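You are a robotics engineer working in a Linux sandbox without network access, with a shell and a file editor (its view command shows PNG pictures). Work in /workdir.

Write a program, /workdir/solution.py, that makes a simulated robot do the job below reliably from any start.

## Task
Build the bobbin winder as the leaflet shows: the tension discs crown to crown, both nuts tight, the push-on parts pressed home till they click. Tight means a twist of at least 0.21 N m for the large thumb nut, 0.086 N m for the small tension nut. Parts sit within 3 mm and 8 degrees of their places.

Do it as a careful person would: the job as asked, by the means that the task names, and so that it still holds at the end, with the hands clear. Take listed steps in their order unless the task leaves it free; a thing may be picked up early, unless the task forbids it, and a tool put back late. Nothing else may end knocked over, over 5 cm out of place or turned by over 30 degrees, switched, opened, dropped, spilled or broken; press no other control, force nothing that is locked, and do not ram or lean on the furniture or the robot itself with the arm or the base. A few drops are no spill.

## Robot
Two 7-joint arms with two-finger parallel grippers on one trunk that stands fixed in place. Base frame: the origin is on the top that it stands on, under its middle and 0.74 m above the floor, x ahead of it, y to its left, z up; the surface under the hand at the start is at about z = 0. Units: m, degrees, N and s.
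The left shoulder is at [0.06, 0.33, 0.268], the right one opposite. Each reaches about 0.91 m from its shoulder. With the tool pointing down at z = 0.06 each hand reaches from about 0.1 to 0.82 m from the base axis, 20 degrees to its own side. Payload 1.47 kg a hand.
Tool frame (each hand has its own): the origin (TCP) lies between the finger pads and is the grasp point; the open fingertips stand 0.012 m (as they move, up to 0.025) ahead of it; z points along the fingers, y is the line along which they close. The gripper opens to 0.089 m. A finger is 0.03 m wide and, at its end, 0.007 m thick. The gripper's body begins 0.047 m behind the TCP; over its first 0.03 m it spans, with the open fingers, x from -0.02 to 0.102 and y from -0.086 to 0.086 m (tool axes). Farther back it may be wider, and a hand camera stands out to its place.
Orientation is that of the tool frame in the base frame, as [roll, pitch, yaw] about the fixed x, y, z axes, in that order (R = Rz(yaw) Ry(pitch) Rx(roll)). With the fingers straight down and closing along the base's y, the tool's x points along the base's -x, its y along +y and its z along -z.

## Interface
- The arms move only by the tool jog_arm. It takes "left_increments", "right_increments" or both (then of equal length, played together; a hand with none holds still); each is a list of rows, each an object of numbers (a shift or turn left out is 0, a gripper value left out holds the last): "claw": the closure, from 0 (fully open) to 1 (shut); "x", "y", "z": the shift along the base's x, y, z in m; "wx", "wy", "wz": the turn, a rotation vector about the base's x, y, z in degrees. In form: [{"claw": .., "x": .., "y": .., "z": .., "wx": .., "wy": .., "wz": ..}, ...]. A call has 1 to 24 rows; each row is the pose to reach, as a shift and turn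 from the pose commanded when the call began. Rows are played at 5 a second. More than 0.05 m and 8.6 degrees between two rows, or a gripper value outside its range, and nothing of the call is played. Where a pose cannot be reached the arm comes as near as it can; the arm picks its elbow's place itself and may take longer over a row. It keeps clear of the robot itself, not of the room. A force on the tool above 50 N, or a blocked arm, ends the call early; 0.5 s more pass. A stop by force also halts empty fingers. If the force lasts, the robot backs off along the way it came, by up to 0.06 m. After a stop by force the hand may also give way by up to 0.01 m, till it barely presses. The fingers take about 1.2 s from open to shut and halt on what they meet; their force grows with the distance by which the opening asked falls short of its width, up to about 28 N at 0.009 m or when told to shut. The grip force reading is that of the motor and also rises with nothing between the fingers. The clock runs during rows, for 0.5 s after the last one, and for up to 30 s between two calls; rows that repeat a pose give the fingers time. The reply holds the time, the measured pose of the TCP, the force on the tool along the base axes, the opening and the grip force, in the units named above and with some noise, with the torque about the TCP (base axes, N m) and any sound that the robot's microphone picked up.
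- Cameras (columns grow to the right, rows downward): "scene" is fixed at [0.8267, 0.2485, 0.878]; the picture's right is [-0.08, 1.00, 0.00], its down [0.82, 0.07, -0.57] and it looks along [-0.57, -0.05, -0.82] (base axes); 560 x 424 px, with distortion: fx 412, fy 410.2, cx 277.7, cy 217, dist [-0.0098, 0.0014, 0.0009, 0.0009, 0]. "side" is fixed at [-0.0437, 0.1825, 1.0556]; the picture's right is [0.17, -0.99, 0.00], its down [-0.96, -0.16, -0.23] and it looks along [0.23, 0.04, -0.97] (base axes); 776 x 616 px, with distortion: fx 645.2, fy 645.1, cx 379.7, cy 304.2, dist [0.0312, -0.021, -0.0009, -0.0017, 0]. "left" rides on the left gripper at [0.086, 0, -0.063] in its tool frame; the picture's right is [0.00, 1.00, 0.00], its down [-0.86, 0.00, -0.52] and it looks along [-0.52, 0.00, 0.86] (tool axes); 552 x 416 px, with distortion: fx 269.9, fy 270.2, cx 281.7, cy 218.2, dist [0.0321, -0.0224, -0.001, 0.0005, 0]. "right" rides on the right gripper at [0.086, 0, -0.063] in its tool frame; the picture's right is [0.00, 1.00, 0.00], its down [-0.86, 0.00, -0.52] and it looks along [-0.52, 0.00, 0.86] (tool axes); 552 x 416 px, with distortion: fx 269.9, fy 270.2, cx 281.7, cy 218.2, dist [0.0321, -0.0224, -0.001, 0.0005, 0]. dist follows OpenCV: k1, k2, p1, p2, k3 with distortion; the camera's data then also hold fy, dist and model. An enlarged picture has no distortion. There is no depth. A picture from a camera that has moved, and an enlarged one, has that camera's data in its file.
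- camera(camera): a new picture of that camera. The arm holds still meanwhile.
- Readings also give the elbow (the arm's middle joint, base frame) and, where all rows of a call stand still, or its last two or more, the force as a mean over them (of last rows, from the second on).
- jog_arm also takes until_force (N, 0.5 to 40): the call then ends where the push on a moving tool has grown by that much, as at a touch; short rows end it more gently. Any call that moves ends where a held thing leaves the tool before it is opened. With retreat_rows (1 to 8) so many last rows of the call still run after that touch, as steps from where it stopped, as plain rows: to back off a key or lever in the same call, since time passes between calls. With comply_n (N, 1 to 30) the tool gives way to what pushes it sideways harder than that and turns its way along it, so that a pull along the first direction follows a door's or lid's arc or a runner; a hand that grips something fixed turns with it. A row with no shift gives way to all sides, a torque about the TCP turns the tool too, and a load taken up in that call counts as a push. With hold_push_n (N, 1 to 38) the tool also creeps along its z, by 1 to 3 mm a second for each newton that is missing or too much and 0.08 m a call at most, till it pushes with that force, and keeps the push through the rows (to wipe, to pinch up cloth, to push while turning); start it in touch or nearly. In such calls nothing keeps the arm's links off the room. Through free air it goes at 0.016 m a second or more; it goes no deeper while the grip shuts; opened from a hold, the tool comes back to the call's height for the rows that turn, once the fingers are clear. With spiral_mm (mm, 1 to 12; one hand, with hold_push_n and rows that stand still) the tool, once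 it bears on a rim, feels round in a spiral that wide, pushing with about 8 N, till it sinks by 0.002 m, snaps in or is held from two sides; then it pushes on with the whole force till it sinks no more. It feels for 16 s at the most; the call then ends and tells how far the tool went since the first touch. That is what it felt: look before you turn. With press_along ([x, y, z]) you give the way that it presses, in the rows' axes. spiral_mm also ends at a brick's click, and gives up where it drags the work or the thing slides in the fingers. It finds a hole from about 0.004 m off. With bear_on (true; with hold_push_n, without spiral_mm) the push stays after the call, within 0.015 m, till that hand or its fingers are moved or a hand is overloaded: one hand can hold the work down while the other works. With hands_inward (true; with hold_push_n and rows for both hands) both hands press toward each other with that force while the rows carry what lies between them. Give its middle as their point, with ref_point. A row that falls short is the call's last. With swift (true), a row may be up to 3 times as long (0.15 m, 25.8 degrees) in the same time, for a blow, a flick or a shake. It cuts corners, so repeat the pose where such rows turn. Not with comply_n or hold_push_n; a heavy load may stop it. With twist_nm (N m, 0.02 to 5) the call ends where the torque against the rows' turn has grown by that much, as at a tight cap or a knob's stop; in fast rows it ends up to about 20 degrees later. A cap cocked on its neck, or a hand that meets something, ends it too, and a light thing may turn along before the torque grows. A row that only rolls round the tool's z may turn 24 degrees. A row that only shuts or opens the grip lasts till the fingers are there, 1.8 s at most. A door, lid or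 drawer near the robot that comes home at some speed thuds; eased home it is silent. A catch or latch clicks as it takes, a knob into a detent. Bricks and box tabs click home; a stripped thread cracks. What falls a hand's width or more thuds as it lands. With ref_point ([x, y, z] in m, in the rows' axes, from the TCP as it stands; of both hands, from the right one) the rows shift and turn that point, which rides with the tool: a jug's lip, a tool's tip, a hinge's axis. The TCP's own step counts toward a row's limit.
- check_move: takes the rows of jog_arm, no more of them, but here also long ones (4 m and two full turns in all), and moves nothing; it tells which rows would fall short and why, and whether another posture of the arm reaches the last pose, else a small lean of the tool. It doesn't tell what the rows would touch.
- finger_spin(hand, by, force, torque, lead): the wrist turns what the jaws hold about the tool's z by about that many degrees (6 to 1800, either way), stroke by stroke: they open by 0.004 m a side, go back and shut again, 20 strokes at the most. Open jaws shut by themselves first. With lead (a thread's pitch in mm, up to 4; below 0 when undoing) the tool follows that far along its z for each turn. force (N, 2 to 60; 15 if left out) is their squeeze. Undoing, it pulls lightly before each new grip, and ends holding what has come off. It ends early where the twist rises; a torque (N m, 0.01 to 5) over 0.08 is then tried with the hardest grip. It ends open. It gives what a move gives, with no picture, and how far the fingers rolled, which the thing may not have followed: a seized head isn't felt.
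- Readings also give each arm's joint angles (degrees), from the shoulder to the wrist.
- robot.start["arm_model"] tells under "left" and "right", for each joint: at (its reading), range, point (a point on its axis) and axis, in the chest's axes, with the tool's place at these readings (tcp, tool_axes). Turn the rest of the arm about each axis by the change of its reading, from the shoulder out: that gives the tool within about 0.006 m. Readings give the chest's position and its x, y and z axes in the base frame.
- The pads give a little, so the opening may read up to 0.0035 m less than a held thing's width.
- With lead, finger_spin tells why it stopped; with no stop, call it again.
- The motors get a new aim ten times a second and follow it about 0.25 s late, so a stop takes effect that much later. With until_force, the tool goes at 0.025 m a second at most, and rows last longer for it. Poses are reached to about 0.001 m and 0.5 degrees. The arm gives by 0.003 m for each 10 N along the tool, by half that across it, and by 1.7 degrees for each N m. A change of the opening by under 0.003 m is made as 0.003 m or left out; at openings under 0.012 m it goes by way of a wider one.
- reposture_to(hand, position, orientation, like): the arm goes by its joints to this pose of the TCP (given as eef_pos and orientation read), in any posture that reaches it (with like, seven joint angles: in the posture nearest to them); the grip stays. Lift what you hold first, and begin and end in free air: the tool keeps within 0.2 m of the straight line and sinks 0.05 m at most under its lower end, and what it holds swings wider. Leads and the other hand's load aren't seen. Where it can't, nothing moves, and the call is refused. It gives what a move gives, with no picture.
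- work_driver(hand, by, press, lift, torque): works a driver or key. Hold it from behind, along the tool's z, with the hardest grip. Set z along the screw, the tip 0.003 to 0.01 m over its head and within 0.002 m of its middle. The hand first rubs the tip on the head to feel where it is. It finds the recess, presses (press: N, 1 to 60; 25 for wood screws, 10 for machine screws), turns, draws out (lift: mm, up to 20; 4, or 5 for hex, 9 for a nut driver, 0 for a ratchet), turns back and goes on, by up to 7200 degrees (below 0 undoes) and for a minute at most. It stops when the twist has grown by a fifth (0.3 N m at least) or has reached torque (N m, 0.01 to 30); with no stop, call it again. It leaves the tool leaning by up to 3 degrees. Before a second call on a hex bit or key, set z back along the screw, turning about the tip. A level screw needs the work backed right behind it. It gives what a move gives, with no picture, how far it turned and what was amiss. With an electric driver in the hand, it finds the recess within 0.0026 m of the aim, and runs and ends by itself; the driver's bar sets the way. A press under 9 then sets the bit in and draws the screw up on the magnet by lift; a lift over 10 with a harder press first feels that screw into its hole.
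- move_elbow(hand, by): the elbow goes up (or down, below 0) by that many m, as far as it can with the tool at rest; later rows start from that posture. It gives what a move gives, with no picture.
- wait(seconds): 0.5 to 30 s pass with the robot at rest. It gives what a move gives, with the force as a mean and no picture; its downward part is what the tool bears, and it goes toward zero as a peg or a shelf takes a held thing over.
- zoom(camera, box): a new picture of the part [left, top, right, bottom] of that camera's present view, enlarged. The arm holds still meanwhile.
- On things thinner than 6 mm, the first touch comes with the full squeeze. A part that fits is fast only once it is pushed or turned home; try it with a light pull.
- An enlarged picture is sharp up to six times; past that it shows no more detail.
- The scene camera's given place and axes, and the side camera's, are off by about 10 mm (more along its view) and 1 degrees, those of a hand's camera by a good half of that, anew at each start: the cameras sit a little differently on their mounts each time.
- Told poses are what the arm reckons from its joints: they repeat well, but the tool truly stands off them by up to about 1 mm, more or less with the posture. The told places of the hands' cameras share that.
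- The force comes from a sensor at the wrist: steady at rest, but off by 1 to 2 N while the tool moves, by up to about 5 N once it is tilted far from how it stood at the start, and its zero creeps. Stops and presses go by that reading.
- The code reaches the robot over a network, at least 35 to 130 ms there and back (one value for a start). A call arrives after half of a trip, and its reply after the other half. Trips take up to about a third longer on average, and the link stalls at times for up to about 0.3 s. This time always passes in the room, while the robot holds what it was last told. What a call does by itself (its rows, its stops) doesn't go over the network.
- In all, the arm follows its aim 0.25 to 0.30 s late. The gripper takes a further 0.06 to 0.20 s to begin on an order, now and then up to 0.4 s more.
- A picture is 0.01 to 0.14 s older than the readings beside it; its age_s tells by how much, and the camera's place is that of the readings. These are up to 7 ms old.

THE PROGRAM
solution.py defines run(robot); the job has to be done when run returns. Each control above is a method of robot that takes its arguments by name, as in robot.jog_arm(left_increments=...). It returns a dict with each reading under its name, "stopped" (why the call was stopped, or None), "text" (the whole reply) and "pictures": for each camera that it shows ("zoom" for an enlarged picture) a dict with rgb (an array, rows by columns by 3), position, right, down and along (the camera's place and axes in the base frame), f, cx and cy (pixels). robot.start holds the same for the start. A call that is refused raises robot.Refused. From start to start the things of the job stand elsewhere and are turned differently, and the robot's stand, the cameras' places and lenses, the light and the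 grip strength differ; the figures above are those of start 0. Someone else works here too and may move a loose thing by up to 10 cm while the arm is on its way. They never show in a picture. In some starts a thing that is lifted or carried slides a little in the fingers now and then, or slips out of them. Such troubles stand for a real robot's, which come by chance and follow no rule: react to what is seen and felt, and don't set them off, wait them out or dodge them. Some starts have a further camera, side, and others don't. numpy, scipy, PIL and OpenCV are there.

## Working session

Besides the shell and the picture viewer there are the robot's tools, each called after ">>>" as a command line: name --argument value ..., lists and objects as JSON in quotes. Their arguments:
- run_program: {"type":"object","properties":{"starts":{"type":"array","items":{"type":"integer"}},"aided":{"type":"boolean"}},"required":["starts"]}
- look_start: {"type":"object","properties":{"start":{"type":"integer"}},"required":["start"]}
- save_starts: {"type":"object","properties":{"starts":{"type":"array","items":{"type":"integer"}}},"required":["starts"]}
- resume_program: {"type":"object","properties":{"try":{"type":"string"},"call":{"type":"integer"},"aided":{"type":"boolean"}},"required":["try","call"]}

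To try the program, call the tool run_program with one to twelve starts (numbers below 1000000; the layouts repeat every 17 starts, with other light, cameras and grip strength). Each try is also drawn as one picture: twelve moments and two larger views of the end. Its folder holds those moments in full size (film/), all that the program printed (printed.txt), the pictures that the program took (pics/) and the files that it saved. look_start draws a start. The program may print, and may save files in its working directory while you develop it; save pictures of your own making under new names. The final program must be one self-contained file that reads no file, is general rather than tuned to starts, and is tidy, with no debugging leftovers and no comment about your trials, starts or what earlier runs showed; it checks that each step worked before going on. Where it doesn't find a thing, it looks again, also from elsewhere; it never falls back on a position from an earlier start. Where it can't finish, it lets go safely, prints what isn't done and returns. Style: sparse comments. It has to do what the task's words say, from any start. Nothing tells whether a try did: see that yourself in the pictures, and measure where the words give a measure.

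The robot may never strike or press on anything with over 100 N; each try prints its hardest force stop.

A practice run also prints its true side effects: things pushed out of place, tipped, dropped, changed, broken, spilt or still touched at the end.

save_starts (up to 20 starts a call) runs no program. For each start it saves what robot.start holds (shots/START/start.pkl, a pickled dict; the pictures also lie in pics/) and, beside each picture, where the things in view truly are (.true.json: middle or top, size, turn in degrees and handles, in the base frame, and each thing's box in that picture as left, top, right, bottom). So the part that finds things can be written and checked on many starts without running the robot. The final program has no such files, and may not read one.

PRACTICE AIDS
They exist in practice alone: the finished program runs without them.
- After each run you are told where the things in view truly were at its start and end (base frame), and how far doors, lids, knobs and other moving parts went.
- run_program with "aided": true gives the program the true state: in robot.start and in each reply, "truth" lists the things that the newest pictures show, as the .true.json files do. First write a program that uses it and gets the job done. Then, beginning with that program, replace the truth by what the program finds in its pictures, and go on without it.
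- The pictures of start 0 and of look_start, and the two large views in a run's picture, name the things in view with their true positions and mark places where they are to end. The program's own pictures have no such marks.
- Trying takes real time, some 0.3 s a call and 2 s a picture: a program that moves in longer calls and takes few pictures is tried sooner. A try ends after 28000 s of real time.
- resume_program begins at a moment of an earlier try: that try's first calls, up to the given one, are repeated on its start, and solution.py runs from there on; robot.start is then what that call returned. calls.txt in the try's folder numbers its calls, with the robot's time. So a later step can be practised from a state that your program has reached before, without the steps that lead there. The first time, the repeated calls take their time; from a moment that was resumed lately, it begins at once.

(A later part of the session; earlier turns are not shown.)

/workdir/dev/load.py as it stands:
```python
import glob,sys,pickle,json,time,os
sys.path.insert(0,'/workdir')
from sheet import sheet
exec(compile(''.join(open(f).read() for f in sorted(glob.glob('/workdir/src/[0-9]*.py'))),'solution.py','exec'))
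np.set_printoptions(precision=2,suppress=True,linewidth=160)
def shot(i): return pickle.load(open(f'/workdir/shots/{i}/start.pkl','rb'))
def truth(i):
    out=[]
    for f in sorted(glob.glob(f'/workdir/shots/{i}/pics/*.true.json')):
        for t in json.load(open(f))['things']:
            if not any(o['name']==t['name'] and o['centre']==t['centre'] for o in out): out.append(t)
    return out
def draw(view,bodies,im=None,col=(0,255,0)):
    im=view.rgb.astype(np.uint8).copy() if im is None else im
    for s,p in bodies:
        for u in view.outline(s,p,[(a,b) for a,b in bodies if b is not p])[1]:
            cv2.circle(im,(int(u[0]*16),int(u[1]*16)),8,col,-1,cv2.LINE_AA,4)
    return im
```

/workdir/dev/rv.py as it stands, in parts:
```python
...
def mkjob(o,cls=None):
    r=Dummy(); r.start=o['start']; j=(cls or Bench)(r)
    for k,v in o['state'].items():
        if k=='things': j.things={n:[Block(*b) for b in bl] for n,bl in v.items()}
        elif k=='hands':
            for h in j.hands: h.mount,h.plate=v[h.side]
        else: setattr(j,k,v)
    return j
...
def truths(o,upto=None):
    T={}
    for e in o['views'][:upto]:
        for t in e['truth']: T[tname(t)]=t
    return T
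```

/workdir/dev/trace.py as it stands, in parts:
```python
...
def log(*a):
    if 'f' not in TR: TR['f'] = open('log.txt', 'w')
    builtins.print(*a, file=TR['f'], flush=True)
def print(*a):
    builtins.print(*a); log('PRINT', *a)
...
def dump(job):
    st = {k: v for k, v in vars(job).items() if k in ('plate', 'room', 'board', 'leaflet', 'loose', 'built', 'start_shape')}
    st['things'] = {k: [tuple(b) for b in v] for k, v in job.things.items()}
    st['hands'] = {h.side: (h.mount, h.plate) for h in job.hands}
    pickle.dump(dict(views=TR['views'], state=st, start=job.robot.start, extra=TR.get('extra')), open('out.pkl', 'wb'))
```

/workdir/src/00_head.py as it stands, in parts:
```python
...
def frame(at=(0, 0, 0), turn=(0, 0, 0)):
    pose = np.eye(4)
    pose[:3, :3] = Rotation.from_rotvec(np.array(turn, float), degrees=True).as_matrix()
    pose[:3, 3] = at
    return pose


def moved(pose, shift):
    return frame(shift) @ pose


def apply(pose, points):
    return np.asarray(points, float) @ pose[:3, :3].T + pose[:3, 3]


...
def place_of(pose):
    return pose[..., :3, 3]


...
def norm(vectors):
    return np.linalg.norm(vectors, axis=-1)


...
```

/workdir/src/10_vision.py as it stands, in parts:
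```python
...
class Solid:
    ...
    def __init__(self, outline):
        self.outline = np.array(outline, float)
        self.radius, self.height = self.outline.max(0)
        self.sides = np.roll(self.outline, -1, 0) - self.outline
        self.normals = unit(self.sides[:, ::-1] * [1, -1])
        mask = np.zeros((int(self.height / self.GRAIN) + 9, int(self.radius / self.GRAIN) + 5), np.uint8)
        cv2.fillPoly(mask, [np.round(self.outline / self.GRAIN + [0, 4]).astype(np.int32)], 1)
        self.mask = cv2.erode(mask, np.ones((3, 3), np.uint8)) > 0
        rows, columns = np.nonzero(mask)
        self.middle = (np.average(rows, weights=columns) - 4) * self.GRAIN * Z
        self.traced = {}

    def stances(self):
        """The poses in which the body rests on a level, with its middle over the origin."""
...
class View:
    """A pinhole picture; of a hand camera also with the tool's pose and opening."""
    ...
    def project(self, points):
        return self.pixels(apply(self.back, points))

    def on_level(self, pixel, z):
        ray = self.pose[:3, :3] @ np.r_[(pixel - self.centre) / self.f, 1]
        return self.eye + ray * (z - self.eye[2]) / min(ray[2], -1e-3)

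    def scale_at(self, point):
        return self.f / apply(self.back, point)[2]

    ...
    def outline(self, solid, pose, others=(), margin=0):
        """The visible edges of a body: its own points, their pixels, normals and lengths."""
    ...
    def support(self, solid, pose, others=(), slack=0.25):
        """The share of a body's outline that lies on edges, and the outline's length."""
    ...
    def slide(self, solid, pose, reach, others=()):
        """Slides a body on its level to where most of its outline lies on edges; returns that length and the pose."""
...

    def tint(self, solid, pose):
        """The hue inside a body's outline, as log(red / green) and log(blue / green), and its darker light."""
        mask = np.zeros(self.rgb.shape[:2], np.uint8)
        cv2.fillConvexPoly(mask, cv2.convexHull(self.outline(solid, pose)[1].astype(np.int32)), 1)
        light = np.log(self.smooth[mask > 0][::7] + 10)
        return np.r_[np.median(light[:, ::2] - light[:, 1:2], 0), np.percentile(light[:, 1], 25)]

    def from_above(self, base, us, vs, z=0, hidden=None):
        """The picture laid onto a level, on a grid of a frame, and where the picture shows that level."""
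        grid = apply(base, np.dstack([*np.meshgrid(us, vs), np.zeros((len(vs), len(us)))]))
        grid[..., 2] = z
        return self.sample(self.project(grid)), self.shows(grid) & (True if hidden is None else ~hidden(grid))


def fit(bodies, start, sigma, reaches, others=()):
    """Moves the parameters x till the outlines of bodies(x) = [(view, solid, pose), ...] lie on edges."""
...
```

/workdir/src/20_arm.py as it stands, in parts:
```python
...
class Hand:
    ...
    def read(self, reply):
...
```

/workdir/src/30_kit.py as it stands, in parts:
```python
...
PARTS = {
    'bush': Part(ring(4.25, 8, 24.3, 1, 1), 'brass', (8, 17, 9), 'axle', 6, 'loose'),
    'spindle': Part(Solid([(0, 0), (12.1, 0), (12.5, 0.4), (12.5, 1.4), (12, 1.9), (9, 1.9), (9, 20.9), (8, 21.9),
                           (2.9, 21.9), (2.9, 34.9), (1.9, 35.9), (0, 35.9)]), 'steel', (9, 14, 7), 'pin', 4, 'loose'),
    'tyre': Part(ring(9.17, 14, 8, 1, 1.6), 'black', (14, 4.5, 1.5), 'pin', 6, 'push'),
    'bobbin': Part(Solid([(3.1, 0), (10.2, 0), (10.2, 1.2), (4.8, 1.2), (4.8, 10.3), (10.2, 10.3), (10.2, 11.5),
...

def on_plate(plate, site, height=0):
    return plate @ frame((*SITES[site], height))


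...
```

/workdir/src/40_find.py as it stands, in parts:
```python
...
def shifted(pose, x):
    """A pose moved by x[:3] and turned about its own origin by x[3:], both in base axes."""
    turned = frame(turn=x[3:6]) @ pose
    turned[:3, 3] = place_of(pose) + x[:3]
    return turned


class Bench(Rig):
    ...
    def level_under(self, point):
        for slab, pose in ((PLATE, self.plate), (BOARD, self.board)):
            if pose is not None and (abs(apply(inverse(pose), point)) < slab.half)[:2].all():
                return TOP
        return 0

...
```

```bash
cd /workdir && python3 - <<'E'
def sub(f,a,b):
    s=open(f).read(); assert s.count(a)==1,(f,a,s.count(a)); open(f,'w').write(s.replace(a,b))
f='src/10_vision.py'
s=open(f).read()
a=s.index("    def tint(self"); b=s.index("    def from_above(")
s=s[:a]+'''    def colours_in(self, solid, pose):
        """A sample of the pixels inside a body's outline."""
        mask = np.zeros(self.rgb.shape[:2], np.uint8)
        cv2.fillConvexPoly(mask, cv2.convexHull(self.outline(solid, pose, margin=300)[1].astype(np.int32)), 1)
        return self.smooth[mask > 0][::7]

'''+s[b:]
s=s.replace("        self.traced = {}\n\n    def stances(self):","        self.traced, self.stances = {}, self.find_stances()\n\n    def find_stances(self):")
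open(f,'w').write(s)
f='src/30_kit.py'
sub(f,'''

def on_plate(''','''
# Ranges of log(red / green), log(blue / green) and log(green).
TINTS = {'brass': ((0, 0.9), (-4, -0.6), (0, 9)), 'wood': ((0.2, 0.6), (-0.85, -0.35), (3.6, 9)),
         'red': ((0.55, 4), (-0.6, 0.3), (0, 9)), 'green': ((-4, -0.2), (-0.5, 0.2), (0, 9)),
         'blue': ((-4, 0), (0.25, 4), (0, 9)), 'black': ((-0.3, 0.35), (-0.35, 0.25), (0, 3.9)),
         'steel': ((-0.2, 0.4), (-0.35, 0.2), (3.5, 9)), 'white': ((-0.2, 0.3), (-0.3, 0.2), (3.8, 9))}


def tint_share(colours, tint):
    light = np.log(colours.reshape(-1, 3) + 10)
    hues, (low, high) = np.c_[light[:, ::2] - light[:, 1:2], light[:, 1]], np.transpose(TINTS[tint])
    return ((hues > low) & (hues < high)).all(1).sum() / max(len(hues), 1)


def on_plate(''')
E
cat > src/45_parts.py <<'E'


Guess = namedtuple('Guess', 'score share pose')
LYING = ('knob', 'guide post', 'spring')


def middle_of(name, pose):
    return apply(pose, PARTS[name].solid.middle)


def swung(name, pose, x):
    """A part's pose, moved by x[:3] and turned about its middle by x[3:]."""
    middle = PARTS[name].solid.middle
    return shifted(pose @ frame(middle), x) @ frame(-middle)


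class Store(Bench):
    """Keeps track of the loose parts."""

    def __init__(self, robot):
        super().__init__(robot)
        self.sightings, self.built = [], {}

    def stances(self, name, spot, any_stance):
        """Poses in which a part may rest near this spot, and how far it may be off them."""
        solid, level = PARTS[name].solid, self.level_under(spot)
        on_board = self.board is not None and level > 0 and norm(place_of(self.board) - spot) < 115
        poses = []
        for pose in solid.stances:
            if pose[2, 2] > 0.99 or (pose[2, 2] < -0.99 and any_stance and 'disc' not in name):
                poses.append(pose)
            elif abs(pose[2, 2]) < 0.99 and (any_stance or name in LYING):
                poses += [frame(turn=yaw * Z) @ pose for yaw in range(0, 360, 12 if solid.height > 30 else 20)]
        if on_board and name == 'spool pin':
            poses.append(frame(-12 * Z))
        if (on_board or any_stance) and solid.height < solid.radius < 20:
            poses += [frame(3 * Z, yaw * Z) @ frame(turn=22 * Y) for yaw in range(0, 360, 60)]
        loose = on_board or any_stance
        return [moved(pose, (level + 4 * on_board) * Z) for pose in poses], [3, 3, 0.4 + 2.6 * loose] + [1 + 5 * loose] * 2 + [10]

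    def appraise(self, view, name, pose, sigma):
        """Fits a part to the picture and tells how well it explains what is seen."""
        solid = PARTS[name].solid
        pose = view.slide(solid, pose, 4)[1]
        x = fit(lambda x: [(view, solid, swung(name, pose, x))], np.zeros(6), sigma, [2, 1.2, 0.7, 0.4])
        pose = swung(name, pose, x)
        share, length = view.support(solid, pose)
        if length < 40:
            return Guess(0, 0, pose)
        tint = min(1, tint_share(view.colours_in(solid, pose), PARTS[name].tint) / 0.25)
        return Guess((length * (share - 0.3) - ((x / sigma)[2:5] ** 2).sum()) * (0.2 + 0.8 * tint), share * tint, pose)

    def recognise(self, view, spot, names, any_stance=False):
        """What the thing at this spot may be, as a guess for each name."""
        pixel, tries = view.project(spot), []
        patch = cv2.getRectSubPix(view.smooth, (int(36 * view.scale_at(spot)),) * 2, tuple(pixel))[::3, ::3]
        for name in names:
            solid = PARTS[name].solid
            if tint_share(patch, PARTS[name].tint) > 0.01:
                poses, sigma = self.stances(name, spot, any_stance)
                middles = [middle_of(name, pose) for pose in poses]
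                reach = min(26, 6 + max(solid.radius, solid.height / 2))
                slid = [view.slide(solid, moved(pose, view.on_level(pixel, middle[2]) - middle), reach)
                        for pose, middle in zip(poses, middles)]
                tries += [(score, name, pose, sigma) for score, pose in sorted(slid, key=lambda s: -s[0])[:2]]
        tries.sort(key=lambda entry: -entry[0])
        guesses = {}
        for score, name, pose, sigma in tries[:8]:
            if score > max(8, 0.4 * tries[0][0]):
                guess = self.appraise(view, name, pose, sigma)
                if guess.share > 0.4 and guess.score > guesses.get(name, (12,))[0]:
                    guesses[name] = guess
        return guesses
E
cd dev; cat > t_rec.py <<'E'
from rv import *
import sys
def views(o): return [View(e['pic'],e['mount'],e['tool'],e['width']) for e in o['views']]
def job(o,s):
    o['start']=shot(s); return mkjob(o,Store)
out=[]
for s in map(int,sys.argv[2:]):
    o=pickle.load(open(f'data/{s}.pkl','rb')); j=job(o,s); t0=time.time()
    for i,e in enumerate(o['views']):
        if e['tag']!='spot': continue
        T=truths(o,i+2); v=View(e['pic'],e['mount'],e['tool'],e['width'])
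        g=j.recognise(v,e['point'],PARTS)
        rec=[]
        for n,q in sorted(g.items(),key=lambda x:-x[1].score):
            c=apply(q.pose,PARTS[n].solid.height/2*Z)
            m=min(T,key=lambda m:norm(1000*np.array(T[m]['centre'])-c)); d=norm(1000*np.array(T[m]['centre'])-c)
            rec.append((n,q.score,q.share,m if d<14 else None,d,q.pose))
        out.append((s,i,rec))
    print(s,time.time()-t0)
pickle.dump(out,open(f'rec{sys.argv[1]}.pkl','wb'))
E
cat > t_rec2.py <<'E'
from rv import *
out=pickle.load(open('rec0.pkl','rb'))+pickle.load(open('rec1.pkl','rb'))
best={};wrong=[]
for s,i,rec in out:
    if not rec: continue
    n,sc,sh,m,d,_=rec[0]
    if n==m or (n=='stopper' and m is None):
        if sc>best.get((s,n),(0,))[0]: best[s,n]=(sc,sh,d,rec[1][0] if len(rec)>1 else '',rec[1][1] if len(rec)>1 else 0,i)
    else: wrong.append((s,i,[(r[0],round(r[1]),round(r[2],2),r[3]) for r in rec[:3]]))
S=sorted({s for s,_,_ in out})
for n in PARTS:
    b=[best[s,n] for s in S if (s,n) in best]
    w=min(b,key=lambda x:x[0]-x[4]) if b else None
    if b: print(f'{n:11s} missing',[s for s in S if (s,n) not in best],'score',np.percentile([x[0] for x in b],[0,50,100]).round(),'share',np.percentile([x[1] for x in b],[0,50]),'maxd %.1f'%max(x[2] for x in b),'closest rival',round(w[0]),w[3],round(w[4]))
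print(len(wrong))
for w in sorted(wrong,key=lambda w:-w[2][0][1])[:25]: print(w)
E
export OMP_NUM_THREADS=1; (python3 t_rec.py 0 0 1 2 3 4 5 6 7 8 & python3 t_rec.py 1 9 10 11 12 13 14 15 16; wait) | tr '\n' ' '; echo; python3 t_rec2.py
```

```text
9 4.7309887409210205 10 4.4423816204071045 11 4.07058310508728 12 4.411713361740112 13 4.562868595123291 14 3.654414653778076 15 4.2380287647247314 16 4.493408203125 0 4.6474690437316895 1 3.6563241481781006 2 3.3576619625091553 3 4.412832975387573 4 4.0238564014434814 5 4.396522760391235 6 3.9232635498046875 7 4.592097282409668 8 5.047138452529907 
bush        missing [] score [68. 88. 96.] share [0.75 0.86] maxd 2.1 closest rival 68  0
spindle     missing [] score [ 58.  92. 127.] share [0.53 0.67] maxd 3.4 closest rival 58  0
tyre        missing [] score [ 73. 124. 135.] share [0.6  0.82] maxd 3.3 closest rival 73 small nut 34
bobbin      missing [] score [30. 60. 83.] share [0.49 0.68] maxd 3.2 closest rival 30  0
wheel       missing [] score [189. 238. 316.] share [0.66 0.74] maxd 3.1 closest rival 189  0
washer      missing [] score [48. 64. 76.] share [0.59 0.68] maxd 9.4 closest rival 64 lower disc 47
large nut   missing [4, 5] score [41. 63. 85.] share [0.5  0.62] maxd 2.6 closest rival 41  0
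knob        missing [] score [63. 73. 91.] share [0.7  0.77] maxd 2.2 closest rival 63  0
lower disc  missing [] score [60. 67. 74.] share [0.78 0.83] maxd 2.9 closest rival 61 upper disc 53
upper disc  missing [] score [55. 57. 85.] share [0.75 0.77] maxd 3.8 closest rival 76 lower disc 76
spring      missing [] score [40. 61. 74.] share [0.65 0.77] maxd 5.3 closest rival 40  0
small nut   missing [] score [69. 86. 97.] share [0.61 0.88] maxd 5.6 closest rival 69 bobbin 54
guide post  missing [] score [ 66.  77. 100.] share [0.68 0.74] maxd 3.7 closest rival 66  0
spool pin   missing [] score [ 67. 103. 126.] share [0.56 0.73] maxd 2.5 closest rival 67  0
felt        missing [] score [100. 109. 120.] share [0.79 0.84] maxd 3.3 closest rival 100  0
spool       missing [] score [107. 179. 199.] share [0.48 0.87] maxd 3.4 closest rival 107  0
stopper     missing [] score [ 80. 101. 135.] share [0.62 0.71] maxd 66.0 closest rival 80  0
31
(0, 14, [('spring', 29, 0.56, None)])
(2, 9, [('spring', 27, np.float64(0.53), None)])
(1, 14, [('spring', 25, 0.53, None)])
(4, 32, [('guide post', 24, 0.42, None)])
(10, 4, [('spring', 22, 0.52, None)])
(7, 18, [('upper disc', 20, 0.47, None), ('lower disc', 16, 0.43, None)])
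(3, 30, [('spring', 19, 0.58, None)])
(10, 13, [('spring', 19, 0.55, None)])
(12, 46, [('spring', 19, 0.55, None)])
(13, 35, [('spring', 19, 0.55, None)])
(5, 12, [('spring', 18, np.float64(0.45), None)])
(7, 20, [('guide post', 18, 0.41, None)])
(13, 56, [('spring', 18, 0.56, None)])
(6, 22, [('spring', 17, 0.56, None)])
(8, 49, [('guide post', 17, 0.41, None)])
(0, 15, [('spring', 16, 0.54, None)])
(4, 43, [('spring', 16, 0.46, None)])
(5, 27, [('spring', 16, 0.51, None)])
(6, 49, [('spring', 16, 0.54, None)])
(8, 24, [('spring', 16, 0.46, None)])
(12, 51, [('spring', 16, 0.46, None)])
(13, 43, [('spring', 16, 0.5, None)])
(13, 16, [('spring', 15, 0.48, None)])
(8, 32, [('spring', 14, 0.42, None)])
(15, 36, [('spring', 14, 0.44, None)])
```

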